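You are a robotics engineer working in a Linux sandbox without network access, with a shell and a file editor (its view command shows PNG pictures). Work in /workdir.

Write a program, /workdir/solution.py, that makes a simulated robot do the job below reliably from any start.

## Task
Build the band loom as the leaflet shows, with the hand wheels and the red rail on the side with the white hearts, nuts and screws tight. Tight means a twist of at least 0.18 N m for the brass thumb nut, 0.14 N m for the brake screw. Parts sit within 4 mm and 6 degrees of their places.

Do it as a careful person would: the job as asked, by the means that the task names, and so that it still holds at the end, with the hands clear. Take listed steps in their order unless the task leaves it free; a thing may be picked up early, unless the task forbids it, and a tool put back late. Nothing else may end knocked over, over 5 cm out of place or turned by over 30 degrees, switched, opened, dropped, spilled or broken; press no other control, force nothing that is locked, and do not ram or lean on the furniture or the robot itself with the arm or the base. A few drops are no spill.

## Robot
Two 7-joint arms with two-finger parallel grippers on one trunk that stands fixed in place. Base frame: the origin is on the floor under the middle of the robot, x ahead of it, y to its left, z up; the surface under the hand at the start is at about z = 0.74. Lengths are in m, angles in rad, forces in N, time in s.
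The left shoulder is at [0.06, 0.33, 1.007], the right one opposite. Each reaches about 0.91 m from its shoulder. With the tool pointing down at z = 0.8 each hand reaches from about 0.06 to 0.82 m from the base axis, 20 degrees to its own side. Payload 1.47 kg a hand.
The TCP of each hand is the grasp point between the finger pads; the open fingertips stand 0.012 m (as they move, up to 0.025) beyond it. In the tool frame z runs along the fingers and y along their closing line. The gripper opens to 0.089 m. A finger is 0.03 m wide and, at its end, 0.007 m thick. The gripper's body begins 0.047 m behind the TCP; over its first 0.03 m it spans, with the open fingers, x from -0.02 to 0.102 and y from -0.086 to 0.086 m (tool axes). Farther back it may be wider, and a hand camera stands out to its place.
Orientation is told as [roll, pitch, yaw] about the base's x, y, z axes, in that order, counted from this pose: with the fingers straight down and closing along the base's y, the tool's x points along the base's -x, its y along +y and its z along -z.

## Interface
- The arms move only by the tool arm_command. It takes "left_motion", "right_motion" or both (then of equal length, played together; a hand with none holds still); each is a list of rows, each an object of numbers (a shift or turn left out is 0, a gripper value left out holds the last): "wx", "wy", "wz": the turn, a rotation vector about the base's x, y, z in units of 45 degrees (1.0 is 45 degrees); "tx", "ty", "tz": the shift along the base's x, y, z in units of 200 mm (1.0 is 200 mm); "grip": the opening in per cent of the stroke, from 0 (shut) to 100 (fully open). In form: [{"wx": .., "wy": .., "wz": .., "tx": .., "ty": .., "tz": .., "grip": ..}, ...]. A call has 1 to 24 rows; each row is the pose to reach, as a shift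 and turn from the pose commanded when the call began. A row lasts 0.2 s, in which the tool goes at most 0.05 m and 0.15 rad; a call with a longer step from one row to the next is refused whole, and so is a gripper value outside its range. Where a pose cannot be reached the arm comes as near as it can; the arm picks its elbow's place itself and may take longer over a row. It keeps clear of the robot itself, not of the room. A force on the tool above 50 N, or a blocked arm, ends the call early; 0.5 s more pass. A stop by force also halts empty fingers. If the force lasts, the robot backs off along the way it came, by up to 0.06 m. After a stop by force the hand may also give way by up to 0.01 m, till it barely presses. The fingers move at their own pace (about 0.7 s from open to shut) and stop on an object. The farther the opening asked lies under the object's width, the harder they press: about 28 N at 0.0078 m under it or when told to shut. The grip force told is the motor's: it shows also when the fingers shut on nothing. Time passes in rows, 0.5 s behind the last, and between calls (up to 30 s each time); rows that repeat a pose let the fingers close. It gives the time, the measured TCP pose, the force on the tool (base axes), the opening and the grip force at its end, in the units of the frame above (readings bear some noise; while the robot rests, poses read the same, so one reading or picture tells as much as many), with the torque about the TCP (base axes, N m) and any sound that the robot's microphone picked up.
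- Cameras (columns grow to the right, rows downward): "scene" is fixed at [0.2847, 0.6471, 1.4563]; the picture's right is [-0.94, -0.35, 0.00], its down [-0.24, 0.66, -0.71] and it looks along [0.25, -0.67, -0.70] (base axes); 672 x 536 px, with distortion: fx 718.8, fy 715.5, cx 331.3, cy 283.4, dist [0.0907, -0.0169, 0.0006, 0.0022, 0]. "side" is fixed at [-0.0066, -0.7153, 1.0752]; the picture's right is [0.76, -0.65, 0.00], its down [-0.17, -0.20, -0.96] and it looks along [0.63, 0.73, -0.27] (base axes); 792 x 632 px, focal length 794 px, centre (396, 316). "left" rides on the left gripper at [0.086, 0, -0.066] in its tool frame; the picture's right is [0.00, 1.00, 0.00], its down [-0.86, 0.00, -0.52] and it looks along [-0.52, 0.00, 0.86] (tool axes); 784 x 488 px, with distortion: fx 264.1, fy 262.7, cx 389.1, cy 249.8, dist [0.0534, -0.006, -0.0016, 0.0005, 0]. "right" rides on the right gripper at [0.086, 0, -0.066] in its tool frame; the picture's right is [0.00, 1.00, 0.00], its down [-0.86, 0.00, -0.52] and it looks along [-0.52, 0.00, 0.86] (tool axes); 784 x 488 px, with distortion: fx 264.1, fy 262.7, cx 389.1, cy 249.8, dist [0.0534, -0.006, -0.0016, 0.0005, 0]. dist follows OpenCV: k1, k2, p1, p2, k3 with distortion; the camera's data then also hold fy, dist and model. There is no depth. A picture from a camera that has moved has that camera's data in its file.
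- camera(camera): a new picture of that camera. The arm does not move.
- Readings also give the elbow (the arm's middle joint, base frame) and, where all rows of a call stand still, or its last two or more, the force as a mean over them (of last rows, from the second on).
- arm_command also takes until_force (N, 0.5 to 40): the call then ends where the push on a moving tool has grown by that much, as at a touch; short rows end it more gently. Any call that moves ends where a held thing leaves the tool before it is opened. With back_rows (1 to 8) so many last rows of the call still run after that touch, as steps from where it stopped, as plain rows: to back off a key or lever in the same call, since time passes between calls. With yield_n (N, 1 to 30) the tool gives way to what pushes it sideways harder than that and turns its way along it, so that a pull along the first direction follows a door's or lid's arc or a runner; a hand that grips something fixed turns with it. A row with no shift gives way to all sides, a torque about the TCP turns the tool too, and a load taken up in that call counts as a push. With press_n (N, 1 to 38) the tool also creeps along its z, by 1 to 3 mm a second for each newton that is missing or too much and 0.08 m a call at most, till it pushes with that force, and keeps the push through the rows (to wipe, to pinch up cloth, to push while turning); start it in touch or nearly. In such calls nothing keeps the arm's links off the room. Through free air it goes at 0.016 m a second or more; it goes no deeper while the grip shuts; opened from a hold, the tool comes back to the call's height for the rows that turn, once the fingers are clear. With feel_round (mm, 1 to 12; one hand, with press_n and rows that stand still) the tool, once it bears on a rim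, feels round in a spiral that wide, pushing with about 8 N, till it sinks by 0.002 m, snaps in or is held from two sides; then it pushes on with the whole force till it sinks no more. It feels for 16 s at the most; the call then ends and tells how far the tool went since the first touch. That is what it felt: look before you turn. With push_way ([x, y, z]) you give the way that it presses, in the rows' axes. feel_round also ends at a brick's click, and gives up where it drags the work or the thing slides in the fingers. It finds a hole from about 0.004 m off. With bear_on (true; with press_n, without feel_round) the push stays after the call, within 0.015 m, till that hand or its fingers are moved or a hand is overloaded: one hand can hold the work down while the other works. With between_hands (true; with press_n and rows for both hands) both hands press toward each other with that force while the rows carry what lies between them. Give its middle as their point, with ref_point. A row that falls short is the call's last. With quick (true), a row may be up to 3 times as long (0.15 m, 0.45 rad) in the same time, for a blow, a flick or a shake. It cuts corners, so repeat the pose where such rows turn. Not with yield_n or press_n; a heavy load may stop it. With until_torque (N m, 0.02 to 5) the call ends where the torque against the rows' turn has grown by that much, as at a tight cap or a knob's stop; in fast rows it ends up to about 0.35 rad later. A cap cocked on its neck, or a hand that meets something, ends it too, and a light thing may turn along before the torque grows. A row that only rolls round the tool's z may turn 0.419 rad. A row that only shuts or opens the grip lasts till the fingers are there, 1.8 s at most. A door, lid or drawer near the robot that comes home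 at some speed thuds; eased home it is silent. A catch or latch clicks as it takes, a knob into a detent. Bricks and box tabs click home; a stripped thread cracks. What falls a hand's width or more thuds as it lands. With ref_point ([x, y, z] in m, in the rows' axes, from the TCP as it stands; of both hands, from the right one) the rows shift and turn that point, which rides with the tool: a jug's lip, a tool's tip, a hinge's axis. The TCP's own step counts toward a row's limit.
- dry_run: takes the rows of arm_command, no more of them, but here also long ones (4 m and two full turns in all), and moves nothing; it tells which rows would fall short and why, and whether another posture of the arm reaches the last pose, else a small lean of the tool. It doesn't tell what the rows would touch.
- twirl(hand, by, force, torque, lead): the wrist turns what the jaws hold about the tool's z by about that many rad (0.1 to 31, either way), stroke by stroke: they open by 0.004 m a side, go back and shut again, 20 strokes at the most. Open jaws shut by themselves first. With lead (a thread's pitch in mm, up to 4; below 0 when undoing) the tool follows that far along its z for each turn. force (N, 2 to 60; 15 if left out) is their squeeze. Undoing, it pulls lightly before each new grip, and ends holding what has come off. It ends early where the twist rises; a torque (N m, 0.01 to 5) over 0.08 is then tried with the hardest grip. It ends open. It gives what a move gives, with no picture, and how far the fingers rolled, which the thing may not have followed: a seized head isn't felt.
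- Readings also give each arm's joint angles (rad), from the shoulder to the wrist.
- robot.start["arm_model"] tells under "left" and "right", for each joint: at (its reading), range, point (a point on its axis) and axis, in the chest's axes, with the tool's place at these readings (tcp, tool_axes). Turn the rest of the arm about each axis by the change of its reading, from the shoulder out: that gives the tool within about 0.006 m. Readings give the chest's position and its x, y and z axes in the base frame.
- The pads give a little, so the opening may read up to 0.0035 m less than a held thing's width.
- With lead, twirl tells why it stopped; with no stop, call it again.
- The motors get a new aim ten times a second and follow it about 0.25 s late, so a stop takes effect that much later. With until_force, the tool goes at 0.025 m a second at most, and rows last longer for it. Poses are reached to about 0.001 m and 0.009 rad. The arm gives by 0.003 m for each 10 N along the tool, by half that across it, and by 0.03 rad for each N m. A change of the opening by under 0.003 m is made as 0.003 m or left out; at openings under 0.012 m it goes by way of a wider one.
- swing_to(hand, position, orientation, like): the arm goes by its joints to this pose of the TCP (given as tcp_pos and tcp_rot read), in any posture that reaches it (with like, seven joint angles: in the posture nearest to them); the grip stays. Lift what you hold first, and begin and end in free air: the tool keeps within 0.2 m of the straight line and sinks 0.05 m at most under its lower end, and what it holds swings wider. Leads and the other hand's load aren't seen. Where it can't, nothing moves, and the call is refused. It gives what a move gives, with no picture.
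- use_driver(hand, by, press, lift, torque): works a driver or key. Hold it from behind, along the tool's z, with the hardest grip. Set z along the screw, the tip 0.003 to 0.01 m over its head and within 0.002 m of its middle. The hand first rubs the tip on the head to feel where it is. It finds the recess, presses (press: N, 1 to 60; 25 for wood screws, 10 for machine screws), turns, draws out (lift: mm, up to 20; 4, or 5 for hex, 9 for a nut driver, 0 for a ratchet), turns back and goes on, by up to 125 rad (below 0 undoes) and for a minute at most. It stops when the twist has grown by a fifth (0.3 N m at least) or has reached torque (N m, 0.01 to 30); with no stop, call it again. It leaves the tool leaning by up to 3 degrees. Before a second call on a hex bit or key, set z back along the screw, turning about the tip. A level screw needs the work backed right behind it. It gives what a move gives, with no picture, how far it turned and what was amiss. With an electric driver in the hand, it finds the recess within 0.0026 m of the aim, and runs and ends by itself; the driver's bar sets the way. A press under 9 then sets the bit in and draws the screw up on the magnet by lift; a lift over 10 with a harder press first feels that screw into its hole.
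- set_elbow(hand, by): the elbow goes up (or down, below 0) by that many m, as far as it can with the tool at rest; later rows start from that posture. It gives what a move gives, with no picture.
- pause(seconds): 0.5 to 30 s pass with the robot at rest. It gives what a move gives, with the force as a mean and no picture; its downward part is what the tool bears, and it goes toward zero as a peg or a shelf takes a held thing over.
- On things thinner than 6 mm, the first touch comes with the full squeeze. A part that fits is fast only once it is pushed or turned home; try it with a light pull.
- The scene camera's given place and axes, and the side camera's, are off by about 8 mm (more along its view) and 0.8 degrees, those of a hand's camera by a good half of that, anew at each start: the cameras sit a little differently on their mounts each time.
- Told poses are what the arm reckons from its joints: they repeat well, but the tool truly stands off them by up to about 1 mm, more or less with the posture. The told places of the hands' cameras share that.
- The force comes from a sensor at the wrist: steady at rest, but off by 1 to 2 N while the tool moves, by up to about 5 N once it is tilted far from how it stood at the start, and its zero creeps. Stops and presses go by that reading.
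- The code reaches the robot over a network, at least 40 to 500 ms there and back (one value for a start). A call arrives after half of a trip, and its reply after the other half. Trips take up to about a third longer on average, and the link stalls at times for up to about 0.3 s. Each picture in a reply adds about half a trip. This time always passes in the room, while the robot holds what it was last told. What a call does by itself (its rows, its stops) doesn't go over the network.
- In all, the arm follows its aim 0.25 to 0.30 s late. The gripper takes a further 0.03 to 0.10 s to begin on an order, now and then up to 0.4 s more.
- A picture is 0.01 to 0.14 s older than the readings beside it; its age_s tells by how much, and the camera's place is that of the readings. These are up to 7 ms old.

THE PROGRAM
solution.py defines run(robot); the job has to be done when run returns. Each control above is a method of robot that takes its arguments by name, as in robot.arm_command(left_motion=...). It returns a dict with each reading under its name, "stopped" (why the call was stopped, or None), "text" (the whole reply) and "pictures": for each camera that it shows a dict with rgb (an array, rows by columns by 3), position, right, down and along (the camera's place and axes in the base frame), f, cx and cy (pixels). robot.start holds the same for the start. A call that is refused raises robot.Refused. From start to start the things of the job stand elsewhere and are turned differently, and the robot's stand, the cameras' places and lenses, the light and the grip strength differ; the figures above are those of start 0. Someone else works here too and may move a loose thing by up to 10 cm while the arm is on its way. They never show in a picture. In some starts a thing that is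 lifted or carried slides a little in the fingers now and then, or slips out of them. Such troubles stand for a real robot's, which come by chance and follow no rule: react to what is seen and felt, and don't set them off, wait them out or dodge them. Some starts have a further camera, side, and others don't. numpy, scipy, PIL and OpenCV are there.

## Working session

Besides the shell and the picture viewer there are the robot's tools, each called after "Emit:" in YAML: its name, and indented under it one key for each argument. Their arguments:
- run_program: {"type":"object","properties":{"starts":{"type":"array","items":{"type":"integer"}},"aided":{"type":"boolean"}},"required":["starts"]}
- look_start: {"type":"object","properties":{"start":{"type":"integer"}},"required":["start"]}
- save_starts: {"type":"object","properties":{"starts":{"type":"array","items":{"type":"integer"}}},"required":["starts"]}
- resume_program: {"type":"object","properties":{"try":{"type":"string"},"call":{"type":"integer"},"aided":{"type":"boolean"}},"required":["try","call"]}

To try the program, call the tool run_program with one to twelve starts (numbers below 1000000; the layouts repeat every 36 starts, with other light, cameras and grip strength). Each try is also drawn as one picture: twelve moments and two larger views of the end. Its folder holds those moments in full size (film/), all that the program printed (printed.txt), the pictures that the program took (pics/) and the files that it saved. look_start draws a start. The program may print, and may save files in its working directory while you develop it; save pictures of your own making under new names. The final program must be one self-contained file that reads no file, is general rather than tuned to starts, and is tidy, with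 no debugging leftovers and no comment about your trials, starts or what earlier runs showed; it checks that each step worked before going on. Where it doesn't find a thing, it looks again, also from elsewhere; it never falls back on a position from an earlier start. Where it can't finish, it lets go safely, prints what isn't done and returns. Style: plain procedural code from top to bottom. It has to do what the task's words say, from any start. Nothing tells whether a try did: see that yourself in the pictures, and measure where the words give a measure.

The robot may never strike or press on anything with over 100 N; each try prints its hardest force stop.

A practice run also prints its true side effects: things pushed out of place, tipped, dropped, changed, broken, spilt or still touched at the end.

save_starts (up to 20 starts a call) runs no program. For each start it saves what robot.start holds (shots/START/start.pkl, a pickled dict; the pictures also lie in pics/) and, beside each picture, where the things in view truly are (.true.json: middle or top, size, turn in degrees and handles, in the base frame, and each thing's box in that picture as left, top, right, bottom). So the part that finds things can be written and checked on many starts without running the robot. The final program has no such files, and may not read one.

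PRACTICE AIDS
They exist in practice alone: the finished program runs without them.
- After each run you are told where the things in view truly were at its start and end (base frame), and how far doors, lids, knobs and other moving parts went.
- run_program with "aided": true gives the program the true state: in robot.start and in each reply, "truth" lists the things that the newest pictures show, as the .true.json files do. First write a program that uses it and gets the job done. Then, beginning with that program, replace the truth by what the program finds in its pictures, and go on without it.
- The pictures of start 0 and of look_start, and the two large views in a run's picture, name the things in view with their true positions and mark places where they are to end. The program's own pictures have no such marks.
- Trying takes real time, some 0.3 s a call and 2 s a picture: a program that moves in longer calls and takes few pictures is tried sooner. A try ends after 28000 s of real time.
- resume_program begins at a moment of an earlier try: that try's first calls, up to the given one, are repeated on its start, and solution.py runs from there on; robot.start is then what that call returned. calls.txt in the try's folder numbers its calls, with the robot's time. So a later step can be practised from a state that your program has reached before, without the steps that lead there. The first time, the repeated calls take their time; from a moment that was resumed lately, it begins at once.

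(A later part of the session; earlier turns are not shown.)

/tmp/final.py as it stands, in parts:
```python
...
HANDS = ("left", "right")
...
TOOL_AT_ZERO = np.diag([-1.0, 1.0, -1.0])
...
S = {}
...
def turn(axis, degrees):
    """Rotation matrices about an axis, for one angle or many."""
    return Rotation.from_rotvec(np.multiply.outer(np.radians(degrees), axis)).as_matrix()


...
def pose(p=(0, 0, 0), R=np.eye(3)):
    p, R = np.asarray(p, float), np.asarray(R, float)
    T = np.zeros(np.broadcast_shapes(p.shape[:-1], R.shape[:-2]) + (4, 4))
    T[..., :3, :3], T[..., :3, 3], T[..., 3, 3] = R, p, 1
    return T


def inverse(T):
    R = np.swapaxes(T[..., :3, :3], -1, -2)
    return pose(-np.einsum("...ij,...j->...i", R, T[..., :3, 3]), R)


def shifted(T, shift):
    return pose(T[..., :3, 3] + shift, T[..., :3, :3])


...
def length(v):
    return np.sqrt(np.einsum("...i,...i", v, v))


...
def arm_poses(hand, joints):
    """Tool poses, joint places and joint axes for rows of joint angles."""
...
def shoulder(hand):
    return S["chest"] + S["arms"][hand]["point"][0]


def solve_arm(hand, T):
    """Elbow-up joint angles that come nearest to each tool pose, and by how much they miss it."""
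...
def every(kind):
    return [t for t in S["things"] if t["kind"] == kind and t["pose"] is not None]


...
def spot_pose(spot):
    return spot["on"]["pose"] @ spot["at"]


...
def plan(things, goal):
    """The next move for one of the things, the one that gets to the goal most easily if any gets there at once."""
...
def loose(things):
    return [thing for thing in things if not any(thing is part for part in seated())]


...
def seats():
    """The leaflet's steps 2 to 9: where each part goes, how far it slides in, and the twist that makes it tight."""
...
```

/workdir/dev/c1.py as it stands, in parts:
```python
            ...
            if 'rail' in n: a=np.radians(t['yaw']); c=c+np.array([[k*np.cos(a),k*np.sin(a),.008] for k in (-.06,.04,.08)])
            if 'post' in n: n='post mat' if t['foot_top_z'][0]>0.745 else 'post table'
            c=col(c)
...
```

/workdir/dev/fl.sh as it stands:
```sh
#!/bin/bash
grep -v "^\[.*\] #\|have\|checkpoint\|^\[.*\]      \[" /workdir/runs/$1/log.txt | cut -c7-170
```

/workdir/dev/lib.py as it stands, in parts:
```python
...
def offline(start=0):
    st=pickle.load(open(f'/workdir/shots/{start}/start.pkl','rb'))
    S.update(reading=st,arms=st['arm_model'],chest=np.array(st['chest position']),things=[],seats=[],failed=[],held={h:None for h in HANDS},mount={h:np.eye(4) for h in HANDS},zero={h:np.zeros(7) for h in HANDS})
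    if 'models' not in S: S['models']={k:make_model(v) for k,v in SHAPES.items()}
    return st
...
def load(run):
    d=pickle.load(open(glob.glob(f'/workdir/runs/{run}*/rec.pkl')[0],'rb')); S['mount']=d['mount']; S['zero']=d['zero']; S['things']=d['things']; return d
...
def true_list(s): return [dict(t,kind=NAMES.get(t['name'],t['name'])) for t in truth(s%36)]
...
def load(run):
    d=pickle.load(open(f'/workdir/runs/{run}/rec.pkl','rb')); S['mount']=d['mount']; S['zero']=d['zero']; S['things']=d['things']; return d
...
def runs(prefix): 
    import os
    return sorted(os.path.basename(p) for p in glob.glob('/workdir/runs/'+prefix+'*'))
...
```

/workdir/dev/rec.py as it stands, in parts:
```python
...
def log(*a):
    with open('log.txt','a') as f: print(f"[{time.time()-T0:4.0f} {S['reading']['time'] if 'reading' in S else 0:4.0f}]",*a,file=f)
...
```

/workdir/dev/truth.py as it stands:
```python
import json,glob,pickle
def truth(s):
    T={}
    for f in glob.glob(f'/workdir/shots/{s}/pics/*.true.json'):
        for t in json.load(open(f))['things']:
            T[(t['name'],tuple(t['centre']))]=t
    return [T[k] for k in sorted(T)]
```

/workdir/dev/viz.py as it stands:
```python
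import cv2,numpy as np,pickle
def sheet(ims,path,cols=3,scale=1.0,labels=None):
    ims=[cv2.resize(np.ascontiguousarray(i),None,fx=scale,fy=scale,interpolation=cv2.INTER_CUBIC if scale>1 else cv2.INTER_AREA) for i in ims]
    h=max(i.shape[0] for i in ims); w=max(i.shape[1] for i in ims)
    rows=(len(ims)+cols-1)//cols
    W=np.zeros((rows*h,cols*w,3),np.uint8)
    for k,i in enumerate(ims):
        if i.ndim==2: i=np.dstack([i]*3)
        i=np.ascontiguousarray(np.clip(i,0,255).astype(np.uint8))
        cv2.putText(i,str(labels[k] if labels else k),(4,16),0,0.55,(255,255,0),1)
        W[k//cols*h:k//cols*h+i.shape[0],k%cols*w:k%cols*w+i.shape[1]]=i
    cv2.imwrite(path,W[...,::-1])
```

View /workdir/pics/a.png

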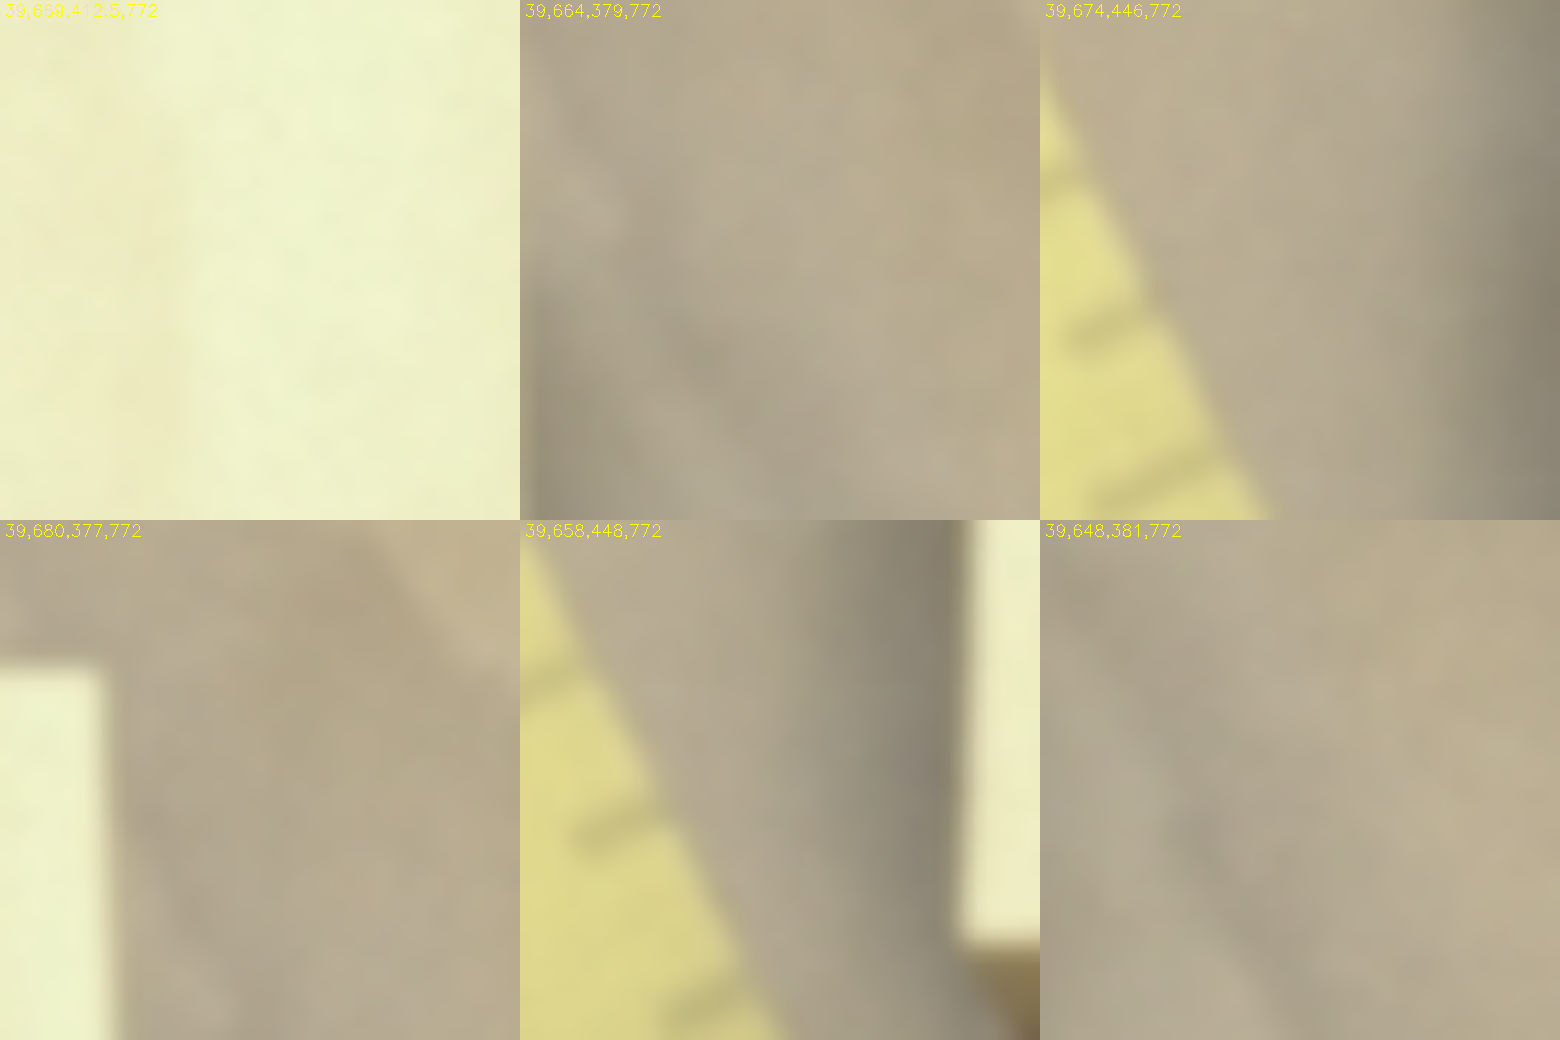

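```bash
cd /workdir; python3 - <<'E'
import sys,re; sys.path.insert(0,'/workdir/dev')
from lib import *
offline()
for run in runs('016')+runs('018'):
    fs=sorted(glob.glob(f'runs/{run}/state*.pkl'),key=lambda f:int(f.split('state')[-1][:-4]))
    if not fs: continue
    st=pickle.load(open(fs[0],'rb')); mat=[t for t in st['things'] if t['kind']=='mat'][0]
    for t in st['things']:
        if 'post' in t['kind'] and t['pose'] is not None and abs(t['pose'][2,2])<0.9:
            L=inverse(mat['pose'])@t['pose']; print(run,t['kind'],(L[:3,3]*1000).round(),'z axis',L[:3,2].round(2),'x',t['pose'][:3,0].round(2),round(t['merit'],2))
E
grep -n "other arm" runs/01[68]*/log.txt | cut -c1-260 | head -20
```

```text
016_start73 notched post [240. 281.   1.] z axis [ 0.98  0.2  -0.  ] x [-0.2   0.98 -0.  ] 0.78
016_start75 notched post [224. 295.   8.] z axis [ 0.99 -0.11 -0.  ] x [-0. -0.  1.] 0.72
016_start75 grooved post [220. 138.   8.] z axis [-0.88 -0.48 -0.  ] x [-0.  0.  1.] 0.71
018_start114 grooved post [222. 338.  10.] z axis [ 0.97 -0.23 -0.  ] x [0.23 0.97 0.  ] 0.74
018_start117 notched post [242. 408.   1.] z axis [ 1.    0.08 -0.  ] x [-0.09  1.    0.  ] 0.77
018_start117 notched post [229. 181.   8.] z axis [ 0.99 -0.12  0.  ] x [-0.  0.  1.] 0.76
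018_start117 grooved post [220. 277.  10.] z axis [ 0.98 -0.21 -0.  ] x [0.21 0.98 0.  ] 0.74
018_start120 notched post [279. -23.   0.] z axis [ 0.05 -1.   -0.  ] x [1.   0.05 0.  ] 0.62
018_start120 grooved post [222. 250.  23.] z axis [ 0.58 -0.69  0.43] x [-0.34  0.27  0.9 ] 0.56
018_start124 grooved post [225. 370.   8.] z axis [ 0.96 -0.26  0.  ] x [-0.  0.  1.] 0.72
018_start126 grooved post [229. 382.   8.] z axis [-0.88  0.48 -0.  ] x [-0. -0.  1.] 0.64
018_start138 notched post [216. 323.   1.] z axis [ 0.98  0.19 -0.  ] x [-0.19  0.98  0.  ] 0.76
018_start138 notched post [246. 233.   1.] z axis [ 0.97  0.25 -0.  ] x [-0.25  0.97  0.  ] 0.73
runs/018_start114/log.txt:746:[2742 1299]      ['left hand out of reach, approached as far as the arm can: row 3 (row 3: the arm would meet the other arm; short by 0.019 m and 0.017 rad)']
runs/018_start114/log.txt:748:[2743 1300]      ['left hand out of reach, approached as far as the arm can: row 1 (row 1: the arm would meet the other arm; short by 0.039 m and 0.035 rad)']
runs/018_start114/log.txt:754:[2751 1310]      ['left hand out of reach, approached as far as the arm can: row 14 (row 14: the arm would meet the other arm; short by 0.029 m and 0.0 rad)']
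runs/018_start114/log.txt:756:[2751 1311]      ['left hand out of reach, approached as far as the arm can: row 1 (row 1: the arm would meet the other arm; short by 0.037 m and 0.0 rad)']
runs/018_start117/log.txt:570:[2441 1182]      ['left hand out of reach, approached as far as the arm can: row 3 (row 3: the arm would meet the other arm; short by 0.026 m and 0.035 rad)']
runs/018_start117/log.txt:572:[2441 1183]      ['left hand out of reach, approached as far as the arm can: row 1 (row 1: the arm would meet the other arm; short by 0.038 m and 0.017 rad)']
runs/018_start138/log.txt:266:[1189  420]      ['right hand out of reach, approached as far as the arm can: row 3 (row 3: the arm would meet the other arm; short by 0.008 m and 0.0 rad)']
runs/018_start138/log.txt:273:[1192  422]      ['right hand out of reach, approached as far as the arm can: row 1 (row 1: the arm would meet the other arm; short by 0.044 m and 0.0 rad)']
runs/018_start138/log.txt:275:[1193  423]      ['right hand out of reach, approached as far as the arm can: row 1 (row 1: the arm would meet the other arm; short by 0.044 m and 0.0 rad)']
runs/018_start138/log.txt:280:[1195  424]      ['right hand out of reach, approached as far as the arm can: row 1 (row 1: the arm would meet the other arm; short by 0.044 m and 0.0 rad)']
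runs/018_start138/log.txt:282:[1196  426]      ['right hand out of reach, approached as far as the arm can: row 1 (row 1: the arm would meet the other arm; short by 0.044 m and 0.0 rad)']
runs/018_start138/log.txt:287:[1198  427]      ['right hand out of reach, approached as far as the arm can: row 1 (row 1: the arm would meet the other arm; short by 0.044 m and 0.0 rad)']
runs/018_start138/log.txt:289:[1199  428]      ['right hand out of reach, approached as far as the arm can: row 1 (row 1: the arm would meet the other arm; short by 0.044 m and 0.0 rad)']
runs/018_start138/log.txt:294:[1200  429]      ['right hand out of reach, approached as far as the arm can: row 1 (row 1: the arm would meet the other arm; short by 0.044 m and 0.0 rad)']
runs/018_start138/log.txt:296:[1201  430]      ['right hand out of reach, approached as far as the arm can: row 1 (row 1: the arm would meet the other arm; short by 0.044 m and 0.0 rad)']
runs/018_start138/log.txt:301:[1203  432]      ['right hand out of reach, approached as far as the arm can: row 1 (row 1: the arm would meet the other arm; short by 0.044 m and 0.0 rad)']
runs/018_start138/log.txt:303:[1204  433]      ['right hand out of reach, approached as far as the arm can: row 1 (row 1: the arm would meet the other arm; short by 0.044 m and 0.0 rad)']
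runs/018_start138/log.txt:308:[1205  434]      ['right hand out of reach, approached as far as the arm can: row 1 (row 1: the arm would meet the other arm; short by 0.044 m and 0.0 rad)']
runs/018_start138/log.txt:310:[1206  435]      ['right hand out of reach, approached as far as the arm can: row 1 (row 1: the arm would meet the other arm; short by 0.044 m and 0.0 rad)']
runs/018_start138/log.txt:315:[1208  436]      ['right hand out of reach, approached as far as the arm can: row 1 (row 1: the arm would meet the other arm; short by 0.044 m and 0.0 rad)']
```

```bash
cd /workdir; for a in "018_start114 742,757" "018_start117 566,573" "018_start138 260,275"; do set -- $a; sed -n $2p runs/$1/log.txt | grep -v "out of reach" | cut -c1-200; echo; done; python3 - <<'E'
import sys,re; sys.path.insert(0,'/workdir/dev')
from lib import *
for run in runs('018'):
    offline(int(run.split('start')[1])%36)
    L=open(f'runs/{run}/log.txt').read().split('\n'); rows=[]
    for l,n in zip(L,L[1:]):
        m=re.search(r'#\d+ \w+ (\w) n=.*p=(\[.*?\]) r=(\[.*?\])',l)
        if m: rows.append((m[1],eval(m[2]),eval(m[3]),'other arm' in n))
    for h in HANDS:
        rr=[r for r in rows if r[0]==h[0]]
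        T=np.array([pose(np.array(r[1])/1000,Rotation.from_euler('xyz',r[2],degrees=True).as_matrix()@TOOL_AT_ZERO) for r in rr])
        j=solve_arm(h,T)[0]; P=arm_poses(h,j)[1]; o=shoulder(HANDS[h=='left'])
        d=length(P[:,4:7,:2]-o[:2]).min(1)
        bad=np.array([r[3] for r in rr])
        k=np.argsort(d)
        seen=[]
        for i in k:
            key=(round(d[i],2),bad[i])
            if (d[i]<0.29 or bad[i]) and key not in seen: seen.append(key); print(run,h,bad[i],round(d[i],3),(P[i,4]-o).round(3),(P[i,5]-o).round(3),(P[i,6]-o).round(3),(T[i,:3,3]-o).round(3))
E
```

```text
[2735 1288] PLAN screw left 2.6 final
[2738 1293] #501 arm_c r n=12  p=[329.2, -520.7, 1058.6] r=[0, 0, 145] F=[0.5, -0.9, 0.0] gap=40.0 q357=[-0.1, -0.1, 0.1] 
[2741 1298] #502 arm_c l n=20  p=[323.4, -131.8, 870.1] r=[-3, 35, -178] F=[0.0, -1.6, 1.3] gap=39.5 q357=[0.7, -1.0, 2.0] 
[2742 1299] #503 arm_c l n=5  p=[281.5, -160.8, 857.2] r=[-1, 36, -180] F=[-0.5, -1.7, 1.0] gap=39.5 q357=[0.7, -1.1, 2.1] 
[2743 1300] #504 arm_c l n=3  p=[281.7, -160.6, 857.3] r=[-1, 36, -180] F=[-0.6, -1.7, 1.1] gap=39.5 q357=[0.7, -1.1, 2.1] 
[2743 1300] TROUBLE the left hand was stopped on its way: fell short
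[2743 1300] === checkpoint 504 screw 275MB cpu 200
[2745 1300] PLAN screw left 2.6 final
[2748 1306] #505 arm_c l n=20  p=[272.2, -166.5, 1051.6] r=[-34, -11, 76] F=[-0.5, -1.6, 1.1] gap=39.5 q357=[0.9, -0.8, -0.2] 
[2751 1310] #506 arm_c l n=17  p=[275.7, -183.2, 920.3] r=[0, -38, 1] F=[-0.5, -1.6, 1.0] gap=39.5 q357=[0.9, -1.1, -1.1] 
[2751 1311] #507 arm_c l n=5  p=[275.4, -183.0, 920.7] r=[0, -38, 1] F=[-0.8, -1.7, 1.1] gap=39.5 q357=[0.9, -1.1, -1.1] 
[2751 1311] TROUBLE the left hand was stopped on its way: fell short

[2426 1159] PLAN screw left 3.5 final
[2436 1176] #384 arm_c r n=20  p=[329.4, -520.0, 1060.3] r=[0, 0, 145] F=[-0.1, 0.3, -0.4] gap=88.4 q357=[-0.4, -0.2, 0.2] 
[2439 1181] #385 arm_c l n=20  p=[328.7, -144.5, 897.4] r=[-5, 43, -178] F=[1.3, -0.3, -0.7] gap=38.5 q357=[1.0, -1.2, 2.1] 
[2441 1182] #386 arm_c l n=6  p=[292.9, -170.5, 887.5] r=[-2, 45, -179] F=[0.4, -0.3, -0.5] gap=38.5 q357=[0.9, -1.3, 2.2] 
[2441 1183] #387 arm_c l n=4  p=[293.7, -170.3, 887.7] r=[-2, 44, -179] F=[0.4, -0.3, -0.4] gap=38.5 q357=[0.9, -1.3, 2.2] 
[2441 1183] TROUBLE the left hand was stopped on its way: fell short

[1177  414] #182 arm_c r n=20 {'until_force': 4} p=[370.8, 189.8, 815.1] r=[0, -45, 0] F=[-1.9, 1.9, 1.2] gap=32.0 q357=[-0.1, -1.1, -1.0] 
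[1182  416] #183 arm_c r n=8 {'until_force': 4} p=[371.3, 189.6, 811.7] r=[0, -45, 0] F=[-1.7, 2.4, 0.4] gap=32.0 q357=[-0.1, -1.1, -1.0] stopped in row 5 (right hand): touch
[1186  418] #184 arm_c r n=5 {'until_force': 4} p=[371.3, 189.6, 811.7] r=[0, -45, 0] F=[-1.9, 2.2, 0.5] gap=32.0 q357=[-0.1, -1.1, -1.0] stopped in row 3 (right hand): touch
[1186  418] left 1.0 aim, at [ 0.   0.   0.1 -0. ] push [1.9 1.4]
[1188  419] #185 arm_c r n=1  p=[372.7, 189.5, 811.3] r=[0, -45, 0] F=[0.2, 0.9, 0.0] gap=46.0 q357=[-0.1, -1.1, -1.0] 
[1189  420] #186 arm_c r n=4  p=[339.4, 189.1, 845.1] r=[0, -45, 0] F=[0.0, 0.9, 0.1] gap=46.4 q357=[-0.1, -1.1, -1.1] 
[1190  420] #187 picture 46 right
[1190  420] loom [0.87 0.84] [ 0.1 -0.1  1.7]
[1190  420] placed 0.66 [ -0.2   0.    0.1  -0.1  -0.  -20.2]
[1190  420] === checkpoint 187 grooved post 273MB cpu 166
[1191  420] PLAN grooved post left 1.7 final
[1192  422] #188 arm_c r n=20  p=[339.2, 189.2, 845.0] r=[0, -45, 0] F=[0.2, 1.1, 0.1] gap=46.4 q357=[-0.1, -1.1, -1.1] 
[1193  423] #189 arm_c r n=20  p=[339.2, 189.2, 845.0] r=[0, -45, 0] F=[0.3, 0.9, 0.1] gap=46.4 q357=[-0.1, -1.1, -1.1] 

018_start114 left True 0.19 [0.082 0.217 0.123] [0.082 0.217 0.123] [0.123 0.145 0.032] [ 0.215  0.147 -0.086]
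018_start114 left False 0.204 [0.072 0.235 0.249] [0.072 0.235 0.249] [0.125 0.161 0.167] [0.212 0.163 0.045]
018_start114 left True 0.213 [0.1   0.235 0.068] [0.1   0.235 0.068] [ 0.133  0.167 -0.029] [ 0.221  0.169 -0.15 ]
018_start114 left False 0.246 [0.145 0.223 0.271] [0.145 0.223 0.271] [0.192 0.154 0.181] [0.237 0.161 0.038]
018_start114 left False 0.258 [0.137 0.253 0.082] [0.137 0.253 0.082] [ 0.178  0.187 -0.014] [ 0.263  0.198 -0.137]
018_start114 left False 0.277 [0.192 0.232 0.075] [0.192 0.232 0.075] [ 0.226  0.16  -0.019] [ 0.242  0.16  -0.168]
018_start114 left False 0.289 [0.206 0.23  0.078] [0.206 0.23  0.078] [ 0.241  0.161 -0.017] [ 0.246  0.161 -0.167]
018_start114 right False 0.207 [ 0.197 -0.065  0.044] [ 0.197 -0.065  0.044] [ 0.22   0.007 -0.053] [ 0.22   0.007 -0.202]
018_start114 right False 0.251 [ 0.189 -0.165  0.152] [ 0.189 -0.165  0.152] [ 0.244 -0.117  0.053] [ 0.304 -0.156 -0.079]
018_start117 left True 0.198 [0.081 0.215 0.082] [0.081 0.215 0.082] [ 0.127  0.152 -0.014] [ 0.233  0.159 -0.12 ]
018_start117 left False 0.203 [0.108 0.215 0.035] [0.108 0.215 0.035] [ 0.139  0.148 -0.064] [ 0.227  0.149 -0.185]
018_start117 left False 0.207 [0.097 0.22  0.172] [0.097 0.22  0.172] [0.145 0.148 0.085] [ 0.23   0.152 -0.038]
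018_start117 left False 0.218 [0.134 0.217 0.035] [0.134 0.217 0.035] [ 0.163  0.146 -0.062] [ 0.237  0.147 -0.191]
018_start117 left False 0.233 [0.156 0.216 0.   ] [0.156 0.216 0.   ] [ 0.182  0.146 -0.098] [ 0.257  0.147 -0.227]
018_start117 left False 0.236 [0.135 0.256 0.039] [0.135 0.256 0.039] [ 0.156  0.178 -0.055] [ 0.234  0.164 -0.182]
018_start117 left False 0.253 [ 0.168  0.248 -0.005] [ 0.168  0.248 -0.005] [ 0.184  0.173 -0.101] [ 0.262  0.159 -0.228]
018_start124 left False 0.268 [ 0.247  0.113 -0.023] [ 0.247  0.113 -0.023] [ 0.268  0.005 -0.079] [ 0.353 -0.059 -0.185]
018_start124 left False 0.276 [ 0.254  0.108 -0.034] [ 0.254  0.108 -0.034] [ 0.276 -0.    -0.088] [ 0.361 -0.064 -0.194]
018_start124 right False 0.229 [ 0.201 -0.11   0.037] [ 0.201 -0.11   0.037] [ 0.267 -0.093 -0.065] [ 0.342 -0.168 -0.171]
018_start124 right False 0.268 [ 0.23  -0.138  0.011] [ 0.23  -0.138  0.011] [ 0.294 -0.12  -0.093] [ 0.369 -0.195 -0.199]
018_start129 left False 0.223 [0.178 0.201 0.031] [0.178 0.201 0.031] [ 0.197  0.105 -0.043] [ 0.262  0.067 -0.173]
018_start129 left False 0.228 [0.185 0.197 0.019] [0.185 0.197 0.019] [ 0.204  0.101 -0.056] [ 0.269  0.063 -0.186]
018_start129 left False 0.239 [ 0.204  0.187 -0.015] [ 0.204  0.187 -0.015] [ 0.221  0.091 -0.091] [ 0.286  0.053 -0.221]
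018_start129 left False 0.282 [0.208 0.222 0.077] [0.208 0.222 0.077] [ 0.248  0.135 -0.001] [ 0.307  0.117 -0.137]
018_start129 left False 0.288 [0.128 0.275 0.111] [0.128 0.275 0.111] [0.175 0.228 0.007] [ 0.248  0.268 -0.118]
018_start129 right False 0.23 [ 0.185 -0.162  0.055] [ 0.185 -0.162  0.055] [ 0.211 -0.091 -0.042] [ 0.211 -0.091 -0.192]
018_start129 right False 0.255 [ 0.179 -0.219  0.015] [ 0.179 -0.219  0.015] [ 0.207 -0.148 -0.082] [ 0.208 -0.148 -0.232]
018_start129 right False 0.255 [ 0.179 -0.219  0.015] [ 0.179 -0.219  0.015] [ 0.207 -0.148 -0.082] [ 0.208 -0.148 -0.232]
018_start138 right True 0.223 [ 0.131 -0.207  0.039] [ 0.131 -0.207  0.039] [ 0.173 -0.141 -0.056] [ 0.279 -0.141 -0.162]
018_start138 right False 0.233 [ 0.192 -0.213  0.016] [ 0.192 -0.213  0.016] [ 0.207 -0.108 -0.048] [ 0.26  -0.055 -0.177]
018_start138 right False 0.238 [ 0.2   -0.208  0.003] [ 0.2   -0.208  0.003] [ 0.214 -0.104 -0.06 ] [ 0.267 -0.051 -0.19 ]
018_start138 right False 0.248 [ 0.161 -0.204  0.032] [ 0.161 -0.204  0.032] [ 0.205 -0.138 -0.063] [ 0.311 -0.14  -0.169]
018_start138 right False 0.286 [ 0.207 -0.198 -0.007] [ 0.207 -0.198 -0.007] [ 0.265 -0.14  -0.098] [ 0.394 -0.14  -0.176]
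```

```bash
cd /workdir; bash dev/fl.sh 018_start131 | tail -42 | head -20; ls runs/018_start131/*.pkl | sed 's/.*state//' | sort -n | tr '\n' ' '; grep -n "checkpoint" runs/018_start131/log.txt | tail -12; python3 - <<'E'
import sys,re; sys.path.insert(0,'/workdir/dev')
from lib import *
for s in range(36):
    T=true_list(s); print(s,[(t['kind'][:4],t['centre'],t['yaw'],t['tilt']) for t in T if 'rail' in t['kind']])
E
```

```text
 373] in hand 0.74 [-0.4  0.5 -0.2 -0.5] 0.55 [-0.3  0.5 -0.5 -2.9] 
 373] loom [0.86 0.83] [ 0.1 -0.1  1.5]
 384] left -0.0 aim, at [ 0.   0.  -0.3 -0.3] push [-0.1  0.1]
 386] loom [0.83 0.8 ] [ 0.2  0.1 -0. ]
 386] placed 0.72 [-0.6  0.2  0.  -0.   0.9  0.1]
 386] PLAN cloth beam right 1.6 final
 390] pick cloth beam 0.7 [ 0.5 -0.2  0.   0.   0.7  0.2] [620.1, -265.6, 769.6] yaw -0.0 tilt 90.0
 399] in hand 0.65 [-0.9  0.7  0.1 -1. ] 0.51 [ -0.4   0.6   0.5 -14.2] 
 399] loom [0.9  0.87] [ 0.5  0.3 -1. ]
 410] left -0.1 aim, at [ 0.   0.   0.4 -0.3] push [0.5 0.7]
 413] loom [0.83 0.8 ] [-0.4  0.1 -0.8]
 413] placed 0.74 [-0.2  0.1  0.   0.   0.9 -3.9]
 413] PLAN red rail right 1.7 final
 418] pick red rail 0.84 [-0.1 -0.1 -0.   0.1 -0.  -0.3] [464.7, 29.7, 757.8] yaw 89.9 tilt 0.0
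 428] in hand 0.78 [-0.1 -0.2 -0.1 -0.3] 0.62 [-0.  -0.2 -0.4  1.2] 
 428] loom [0.85 0.82] [-0.  -0.5  3.6]
 439] left 16.5 aim, at [0.  0.  0.1 0.4] push [1. 0.]
 442] left 16.5 aim, at [-0.4 -0.2  0.   0.1] push [ 2.3 -0.7]
 445] left 16.3 aim, at [ 0.8 -0.2  0.   0.7] push [0.7 0.2]
 452] left 0.5 aim, at [ 1.  -0.2  0.7 -0. ] push [0.5 0.1]
54.pkl 70.pkl 85.pkl 100.pkl 118.pkl 136.pkl 161.pkl 177.pkl 192.pkl 215.pkl 223.pkl 229.pkl 235.pkl 242.pkl 248.pkl 254.pkl 260.pkl 266.pkl 272.pkl 262:[1196  386] === checkpoint 177 cloth beam 272MB cpu 141
285:[1235  413] === checkpoint 192 red rail 272MB cpu 143
319:[1305  455] === checkpoint 215 blue rail 272MB cpu 145
330:[1324  475] === checkpoint 223 blue rail 272MB cpu 148
339:[1337  487] === checkpoint 229 blue rail 272MB cpu 151
348:[1354  499] === checkpoint 235 blue rail 272MB cpu 156
358:[1373  516] === checkpoint 242 blue rail 272MB cpu 159
367:[1387  528] === checkpoint 248 blue rail 272MB cpu 162
376:[1403  540] === checkpoint 254 blue rail 272MB cpu 167
385:[1418  554] === checkpoint 260 blue rail 272MB cpu 170
394:[1434  567] === checkpoint 266 blue rail 272MB cpu 174
403:[1448  580] === checkpoint 272 blue rail 272MB cpu 177
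0 [('red ', [0.365, -0.02, 0.757], -90.0, 0), ('blue', [0.631, 0.026, 0.757], -94.0, 0)]
1 [('red ', [0.415, -0.02, 0.757], -90.0, 0), ('blue', [0.73, -0.238, 0.753], -85.0, 2)]
2 [('red ', [0.265, 0.08, 0.757], -90.0, 0), ('blue', [0.542, 0.08, 0.757], -90.0, 0)]
3 [('red ', [0.415, 0.03, 0.757], -90.0, 0), ('blue', [0.702, -0.062, 0.757], -92.0, 0)]
4 [('red ', [0.315, 0.03, 0.757], -90.0, 0), ('blue', [0.592, 0.03, 0.757], -90.0, 0)]
5 [('red ', [0.515, 0.185, 0.757], 85.0, 0), ('blue', [0.809, -0.148, 0.757], -81.0, 0)]
6 [('red ', [0.315, 0.13, 0.757], -90.0, 0), ('blue', [0.598, 0.03, 0.757], 88.0, 0)]
7 [('red ', [0.442, 0.024, 0.757], 93.0, 0), ('blue', [0.688, -0.066, 0.757], -85.0, 0)]
8 [('red ', [0.415, -0.02, 0.757], -90.0, 0), ('blue', [0.692, -0.02, 0.757], -90.0, 0)]
9 [('red ', [0.365, 0.03, 0.757], -90.0, 0), ('blue', [0.642, 0.03, 0.757], -90.0, 0)]
10 [('red ', [0.415, -0.02, 0.757], -90.0, 0), ('blue', [0.692, -0.02, 0.757], -90.0, 0)]
11 [('red ', [0.389, -0.063, 0.757], 92.0, 0), ('blue', [0.647, -0.206, 0.757], 86.0, 0)]
12 [('red ', [0.365, 0.03, 0.757], -90.0, 0), ('blue', [0.642, 0.03, 0.757], -90.0, 0)]
13 [('red ', [0.286, 0.085, 0.757], 93.0, 0), ('blue', [0.586, 0.057, 0.749], -90.0, 0)]
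14 [('red ', [0.465, -0.02, 0.757], -90.0, 0), ('blue', [0.742, -0.02, 0.757], -90.0, 0)]
15 [('red ', [0.415, 0.08, 0.757], -90.0, 0), ('blue', [0.692, 0.08, 0.757], -90.0, 0)]
16 [('red ', [0.465, -0.07, 0.757], -90.0, 0), ('blue', [0.748, -0.224, 0.757], -97.0, 0)]
17 [('red ', [0.465, 0.08, 0.757], -90.0, 0), ('blue', [0.765, -0.046, 0.753], -101.0, 3)]
18 [('red ', [0.315, 0.03, 0.757], -90.0, 0), ('blue', [0.623, -0.002, 0.753], 83.0, 2)]
19 [('red ', [0.415, 0.13, 0.757], -90.0, 0), ('blue', [0.692, 0.13, 0.757], -90.0, 0)]
20 [('red ', [0.415, 0.13, 0.757], -90.0, 0), ('blue', [0.707, 0.101, 0.757], -92.0, 0)]
21 [('red ', [0.315, 0.03, 0.757], -90.0, 0), ('blue', [0.633, 0.043, 0.753], 83.0, 2)]
22 [('red ', [0.414, -0.027, 0.757], -105.0, 0), ('blue', [0.692, 0.03, 0.757], -90.0, 0)]
23 [('red ', [0.465, 0.03, 0.757], -90.0, 0), ('blue', [0.742, 0.03, 0.757], -90.0, 0)]
24 [('red ', [0.271, 0.046, 0.757], 80.0, 0), ('blue', [0.542, 0.08, 0.757], -90.0, 0)]
25 [('red ', [0.415, -0.02, 0.757], -90.0, 0), ('blue', [0.692, -0.02, 0.757], -90.0, 0)]
26 [('red ', [0.465, 0.08, 0.757], -90.0, 0), ('blue', [0.742, 0.08, 0.757], -90.0, 0)]
27 [('red ', [0.331, 0.061, 0.757], -87.0, 0), ('blue', [0.592, 0.08, 0.757], -90.0, 0)]
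28 [('red ', [0.431, -0.101, 0.757], 86.0, 0), ('blue', [0.692, -0.02, 0.757], -90.0, 0)]
29 [('red ', [0.415, -0.02, 0.757], -90.0, 0), ('blue', [0.692, -0.02, 0.757], -90.0, 0)]
30 [('red ', [0.315, 0.08, 0.757], -90.0, 0), ('blue', [0.62, -0.126, 0.754], -84.0, 4)]
31 [('red ', [0.415, -0.07, 0.757], -90.0, 0), ('blue', [0.692, -0.014, 0.757], -96.0, 0)]
32 [('red ', [0.415, 0.03, 0.757], -90.0, 0), ('blue', [0.692, 0.03, 0.757], -90.0, 0)]
33 [('red ', [0.385, 0.088, 0.757], 87.0, 0), ('blue', [0.642, 0.03, 0.757], -90.0, 0)]
34 [('red ', [0.415, -0.07, 0.757], -90.0, 0), ('blue', [0.692, -0.07, 0.757], -90.0, 0)]
35 [('red ', [0.365, -0.02, 0.757], -90.0, 0), ('blue', [0.644, -0.073, 0.757], 99.0, 0)]
```

```bash
cd /workdir; cat dev/whole.py; ls dev; cat dev/ev3.py
```

```text
import sys; sys.path.insert(0,'/workdir/dev')
import lib,rec
def run(robot): rec.guarded(lib.run,robot)
__pycache__
b1.py
build.py
c1.py
c2.py
c3.py
c4.py
cal012.pkl
col.py
dims.py
e1.py
ed.py
ev.py
ev2.py
ev3.py
evall.sh
ex.py
fl.sh
h1.py
h1.sh
h2.py
he0r.npy
he9l.npy
l1.py
lib.py
m1.py
m2.py
m3.py
m4.py
m5.py
m6.py
meas.py
mem.py
o1.txt
o2.txt
p1.py
p2.py
par.sh
r1.py
rec.py
recal.py
s1.py
s2.py
s3.py
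screwsets.pkl
src_012
t1.py
t10.py
t11.py
t2.py
t3.py
t4.py
t5.py
t6.py
t7.py
t8.py
t9.py
th0.pkl
tight.py
truth.py
undef.py
v1.py
v2.py
v3.py
v4.py
v5.py
v6.py
viz.py
w1.py
w2.py
w3.py
w4.py
w5.py
w6.py
w7.py
w8.py
whole.py
from ev import *
for run in sys.argv[1:]:
    R=records(run); s=int(run.split('start')[1]); n=next(i for i,r in enumerate(R) if len(r['things'])>2); m=surveyed(R)
    at(R[n]); S['things']=S['things'][:2]; V=[rview(r) for r in R[:n]]; C=[rview(r) for r in R[n:m]]
    def lc(p,c,d):
        got=[v for v in C if length(project(v,p)[0]-[389,171])<25][:c]; print('   closer',(p*1000).round(),len(got)); return got
    lib.look_closer=lc
    t0=time.time(); find_parts(V); compare(s,S["things"],f"{n} views {time.time()-t0:.0f}s")
    pickle.dump([{k:v for k,v in t.items() if k!='views'} for t in S['things']],open(f'/workdir/runs/{run}/found.pkl','wb'))
```

```bash
cd /workdir; cat dev/p2.py; cat dev/ev.py
```

```text
from lib import *
offline()
print(S['arms']['left']['range'])
for s in range(36):
    T=true_list(s); o=[]
    for t in T:
        if 'rail' in t['kind']:
            c=np.array(t['centre']); a=np.radians(t['yaw']); u=np.array([np.cos(a),np.sin(a),0])
            dd=[min(length((c+u*k-shoulder(h))[:2]) for h in HANDS) for k in (0,-.1,.1)]
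            if dd[0]>.68: o.append(f"{t['kind']} {c} yaw {t['yaw']} tilt {t['tilt']} d {np.round(dd,3)}")
    w=[t for t in T if t['kind']=='warp beam']
    if w:
        b=np.array(w[0]['centre'])+[-.002,.225,0]; ds=min(length((b+[.068,0,0]-shoulder(h))[:2]) for h in HANDS)
        if o or ds>.69: print(s,b[:2].round(2),round(ds,3),*o)
for z in(.77,.8,.87,.95):
    r=np.arange(.6,.8,.002); T=pose(np.c_[.06+r,0*r+.33,0*r+z],turn(Z,180)@TOOL_AT_ZERO); j,ok=in_reach('left',T); print(z,r[ok].max(),j[ok][-1].round(2))
import cProfile,pstats
d=load(SURV[2]); S['things']=pickle.load(open(f'/workdir/runs/{SURV[2]}/found.pkl','rb'))
t=[t for t in every('notched post') if t['pose'][2,2]<.5][0]; grips_of('notched post')
cProfile.run('route(t,seats()[0],3)','/tmp/prof'); pstats.Stats('/tmp/prof').sort_stats('tottime').print_stats(8)
from lib import *
import lib
offline()
lib.look_closer=lambda p,c,d:print('   closer',(p*1000).round()) or []
def se(things,views,first=0): lib.seek(things,views,on_base(60,0),(.31,.47))
lib.seek_everywhere=se
def compare(s,things,tag=''):
    T=true_list(s); out=[]; lo={}
    for t in things:
        if t['pose'] is None: out.append('MISSING '+t['kind']); continue
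        lo[t['kind']]=min(lo.get(t['kind'],1),t.get('merit',1))
        c=[q for q in T if q['kind']==t['kind']]
        if not c:
            if t['kind'] in('cradle','screw block','heddle stand'):
                rel=apply(inverse(every('base')[0]['pose']),t['pose'][:3,3])*1000
                if min(length(rel-e) for e in([10,-225,-4],[10,-295,-4],[-100,-385,-10],[50,-385,-13]))>3 or t['pose'][2,2]<.999: out.append(f"{t['kind']} {rel.round()} {desc(t['pose'])}")
            continue
        p=apply(t['pose'],[0,0,-.0078 if 'beam' in t['kind'] else 0]); q=min(c,key=lambda q:length(p-q['centre'])); d=length(p-q['centre'])*1000
        tilt=np.degrees(np.arccos(np.clip(t['pose'][2,2],-1,1)))
        if t['kind'] in('washer','grooved post'): tilt=min(tilt,180-tilt)
        yaw=np.degrees(np.arctan2(t['pose'][1,0],t['pose'][0,0])); dy=0
        if q['tilt']<10 and not S['models'][t['kind']]['round']:
            if t['kind']=='grooved post': dy=(np.degrees(np.arctan2(-t['pose'][0,1],t['pose'][1,1]))-q['yaw']+180)%360-180
            else: dy=(yaw-q['yaw']+90)%180-90
        if t['kind']=='screw' and d>15: out.append(f"screw2 {desc(t['pose'])} m{t['merit']:.2f}"); continue
        if d>3 or abs(tilt-q['tilt'])>4 or abs(dy)>3: out.append(f"{t['kind']} d{d:.1f} tilt {tilt:.0f}/{q['tilt']} dy{dy:.0f} m{t['merit']:.2f} at {q['centre']}")
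    print(s,tag,' '.join(f"{k[:4]}{v*100:.0f}" for k,v in lo.items() if k not in('mat','base','leaflet')),*['\n     '+o for o in out],flush=True)
if __name__=='__main__':
  for run in [SURV[int(a)] for a in sys.argv[1:]]:
    d=load(run); s=int(run.split('start')[1]); S['things']=S['things'][:2]; V=[rview(r) for r in d['rec']]
    t0=time.time(); find_parts(V); import resource; compare(s,S["things"],f"{time.time()-t0:.0f}s {resource.getrusage(0).ru_maxrss>>10}MB")
    pickle.dump([{k:v for k,v in t.items() if k!='views'} for t in S['things']],open(f'/workdir/runs/{run}/found.pkl','wb'))
```

```bash
cd /workdir; cat > dev/synth.py <<'E'
"""a state from the true places of a layout"""
import sys,copy; sys.path.insert(0,'/workdir/dev')
import lib
from lib import *
lib.log=lambda *a:None
def synth(s,upto=None):
    offline(s); T=true_list(s)
    st=pickle.load(open('/workdir/runs/018_start131/state54.pkl','rb'))
    th=st['things']; w=[t for t in T if t['kind']=='warp beam'][0]; w0=[t for t in true_list(23) if t['kind']=='warp beam'][0]
    d=(np.array(w['centre'])-w0['centre'])*[1,1,0]
    for t in th: t['pose']=shifted(t['pose'],d)
    for kind in ('notched post','grooved post','red rail','blue rail','washer','nut'):
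        for t,q in zip([t for t in th if t['kind']==kind],[q for q in T if q['kind']==kind]):
            R=turn(Z,q['yaw'])
            if 'post' in kind and q['tilt']>30:
                thick=q['foot_top_z'][1]-q['foot_top_z'][0]
                if abs(thick-0.032)<0.001: R=turn(Z,-8)@turn(Y,90)
                else: R=R@turn(X,90); R=R if R[0,2]>0 else turn(Z,q['yaw'])@turn(X,-90)
            if 'rail' in kind and q['tilt']>0:
                R=min([R@turn(Y,a*q['tilt']) for a in(-1,1)],key=lambda R:R[0,0]*R[2,0])
            t['pose']=pose(q['centre'],R)
    S['things']=th; S['seats']=seats()
    for seat in S['seats']:
        if seat['kind']==upto: break
        if upto: put_in(seat)
def put_in(seat,t=None):
    t=t or loose(every(seat['kind']))[0]; t['pose']=spot_pose(seat); seat['part']=t
def show(way):
    g=way['grip']; f=lambda T:np.round(np.degrees(Rotation.from_matrix(T[:3,:3]@TOOL_AT_ZERO).as_euler('xyz'))).tolist()
    return f"{way['cost']:.1f} {way['hand']} {'final' if 'kind' in way['spot'] else 'stop'} grip {(g[:3,3]*1000).round().tolist()} w{way['width']*1000:.0f} take {f(way['take'])} put {f(way['put'])}"
if __name__=='__main__':
    for s in map(int,sys.argv[1:]):
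        synth(s,'red rail'); out=[]
        for seat in S['seats'][8:10]:
            t0=time.time(); way=plan(every(seat['kind']),seat); out.append(f"{seat['kind']} {show(way)} {time.time()-t0:.0f}s"); put_in(seat)
        print(s,*out,sep=' | ',flush=True)
E
python3 dev/synth.py 5 14 17 23 26 16 1 20 8 15 19 3
```

```text
5 | red rail 2.1 left final grip [-0.0, 0.0, 28.0] w18 take [0.0, 0.0, 85.0] put [-0.0, 0.0, 90.0] 0s | blue rail 5.9 right stop grip [45.0, 0.0, 28.0] w18 take [-18.0, 0.0, 99.0] put [0.0, -0.0, -90.0] 1s
14 | red rail 1.7 left final grip [-45.0, 0.0, 20.0] w18 take [0.0, 0.0, 90.0] put [-0.0, 0.0, 90.0] 0s | blue rail inf left final grip [0.0, 0.0, -14.0] w18 take [-180.0, 0.0, 90.0] put [-180.0, -0.0, -90.0] 1s
17 | red rail 1.7 right final grip [-45.0, 0.0, 24.0] w18 take [0.0, 0.0, -90.0] put [0.0, -0.0, -90.0] 0s | blue rail 2.1 right final grip [-51.0, 0.0, 24.0] w18 take [0.0, 12.0, -101.0] put [0.0, 15.0, -90.0] 0s
23 | red rail 1.7 right final grip [-45.0, 0.0, 20.0] w18 take [0.0, 0.0, -90.0] put [0.0, -0.0, -90.0] 0s | blue rail inf left final grip [0.0, 0.0, -14.0] w18 take [-180.0, 0.0, 90.0] put [-180.0, -0.0, -90.0] 1s
26 | red rail 1.7 right final grip [45.0, 0.0, 24.0] w18 take [0.0, 0.0, -90.0] put [0.0, -0.0, -90.0] 0s | blue rail 2.6 left final grip [-45.0, 0.0, 28.0] w18 take [0.0, 0.0, 90.0] put [-0.0, 0.0, 90.0] 0s
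16 | red rail 1.7 left final grip [-45.0, 0.0, 24.0] w18 take [0.0, 0.0, 90.0] put [-0.0, 0.0, 90.0] 0s | blue rail 1.7 right final grip [-45.0, 0.0, 24.0] w18 take [0.0, 0.0, -97.0] put [0.0, -0.0, -90.0] 0s
1 | red rail 1.7 left final grip [-45.0, 0.0, 20.0] w18 take [0.0, 0.0, 90.0] put [-0.0, 0.0, 90.0] 0s | blue rail 1.7 right final grip [-45.0, 0.0, 24.0] w18 take [0.0, 2.0, -85.0] put [0.0, -0.0, -90.0] 0s
20 | red rail 1.7 right final grip [-45.0, 0.0, 24.0] w18 take [0.0, 0.0, -90.0] put [0.0, -0.0, -90.0] 0s | blue rail 1.9 left final grip [-45.0, 0.0, 20.0] w18 take [0.0, 0.0, 88.0] put [-0.0, 0.0, 90.0] 0s
8 | red rail 1.7 left final grip [-45.0, 0.0, 24.0] w18 take [0.0, 0.0, 90.0] put [-0.0, 0.0, 90.0] 0s | blue rail 2.2 right final grip [-45.0, 0.0, 28.0] w18 take [0.0, 0.0, -90.0] put [0.0, -0.0, -90.0] 0s
15 | red rail 1.7 right final grip [-45.0, 0.0, 24.0] w18 take [0.0, 0.0, -90.0] put [0.0, -0.0, -90.0] 0s | blue rail 2.2 left final grip [-45.0, 0.0, 28.0] w18 take [0.0, 0.0, 90.0] put [-0.0, 0.0, 90.0] 0s
19 | red rail 1.7 right final grip [-45.0, 0.0, 20.0] w18 take [0.0, 0.0, -90.0] put [0.0, -0.0, -90.0] 0s | blue rail 2.2 left final grip [-45.0, 0.0, 28.0] w18 take [0.0, 0.0, 90.0] put [-0.0, 0.0, 90.0] 0s
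3 | red rail 1.7 right final grip [-45.0, 0.0, 20.0] w18 take [0.0, 0.0, -90.0] put [0.0, -0.0, -90.0] 0s | blue rail 2.0 right final grip [39.0, 0.0, 24.0] w18 take [0.0, 15.0, -92.0] put [0.0, 15.0, -90.0] 0s
```

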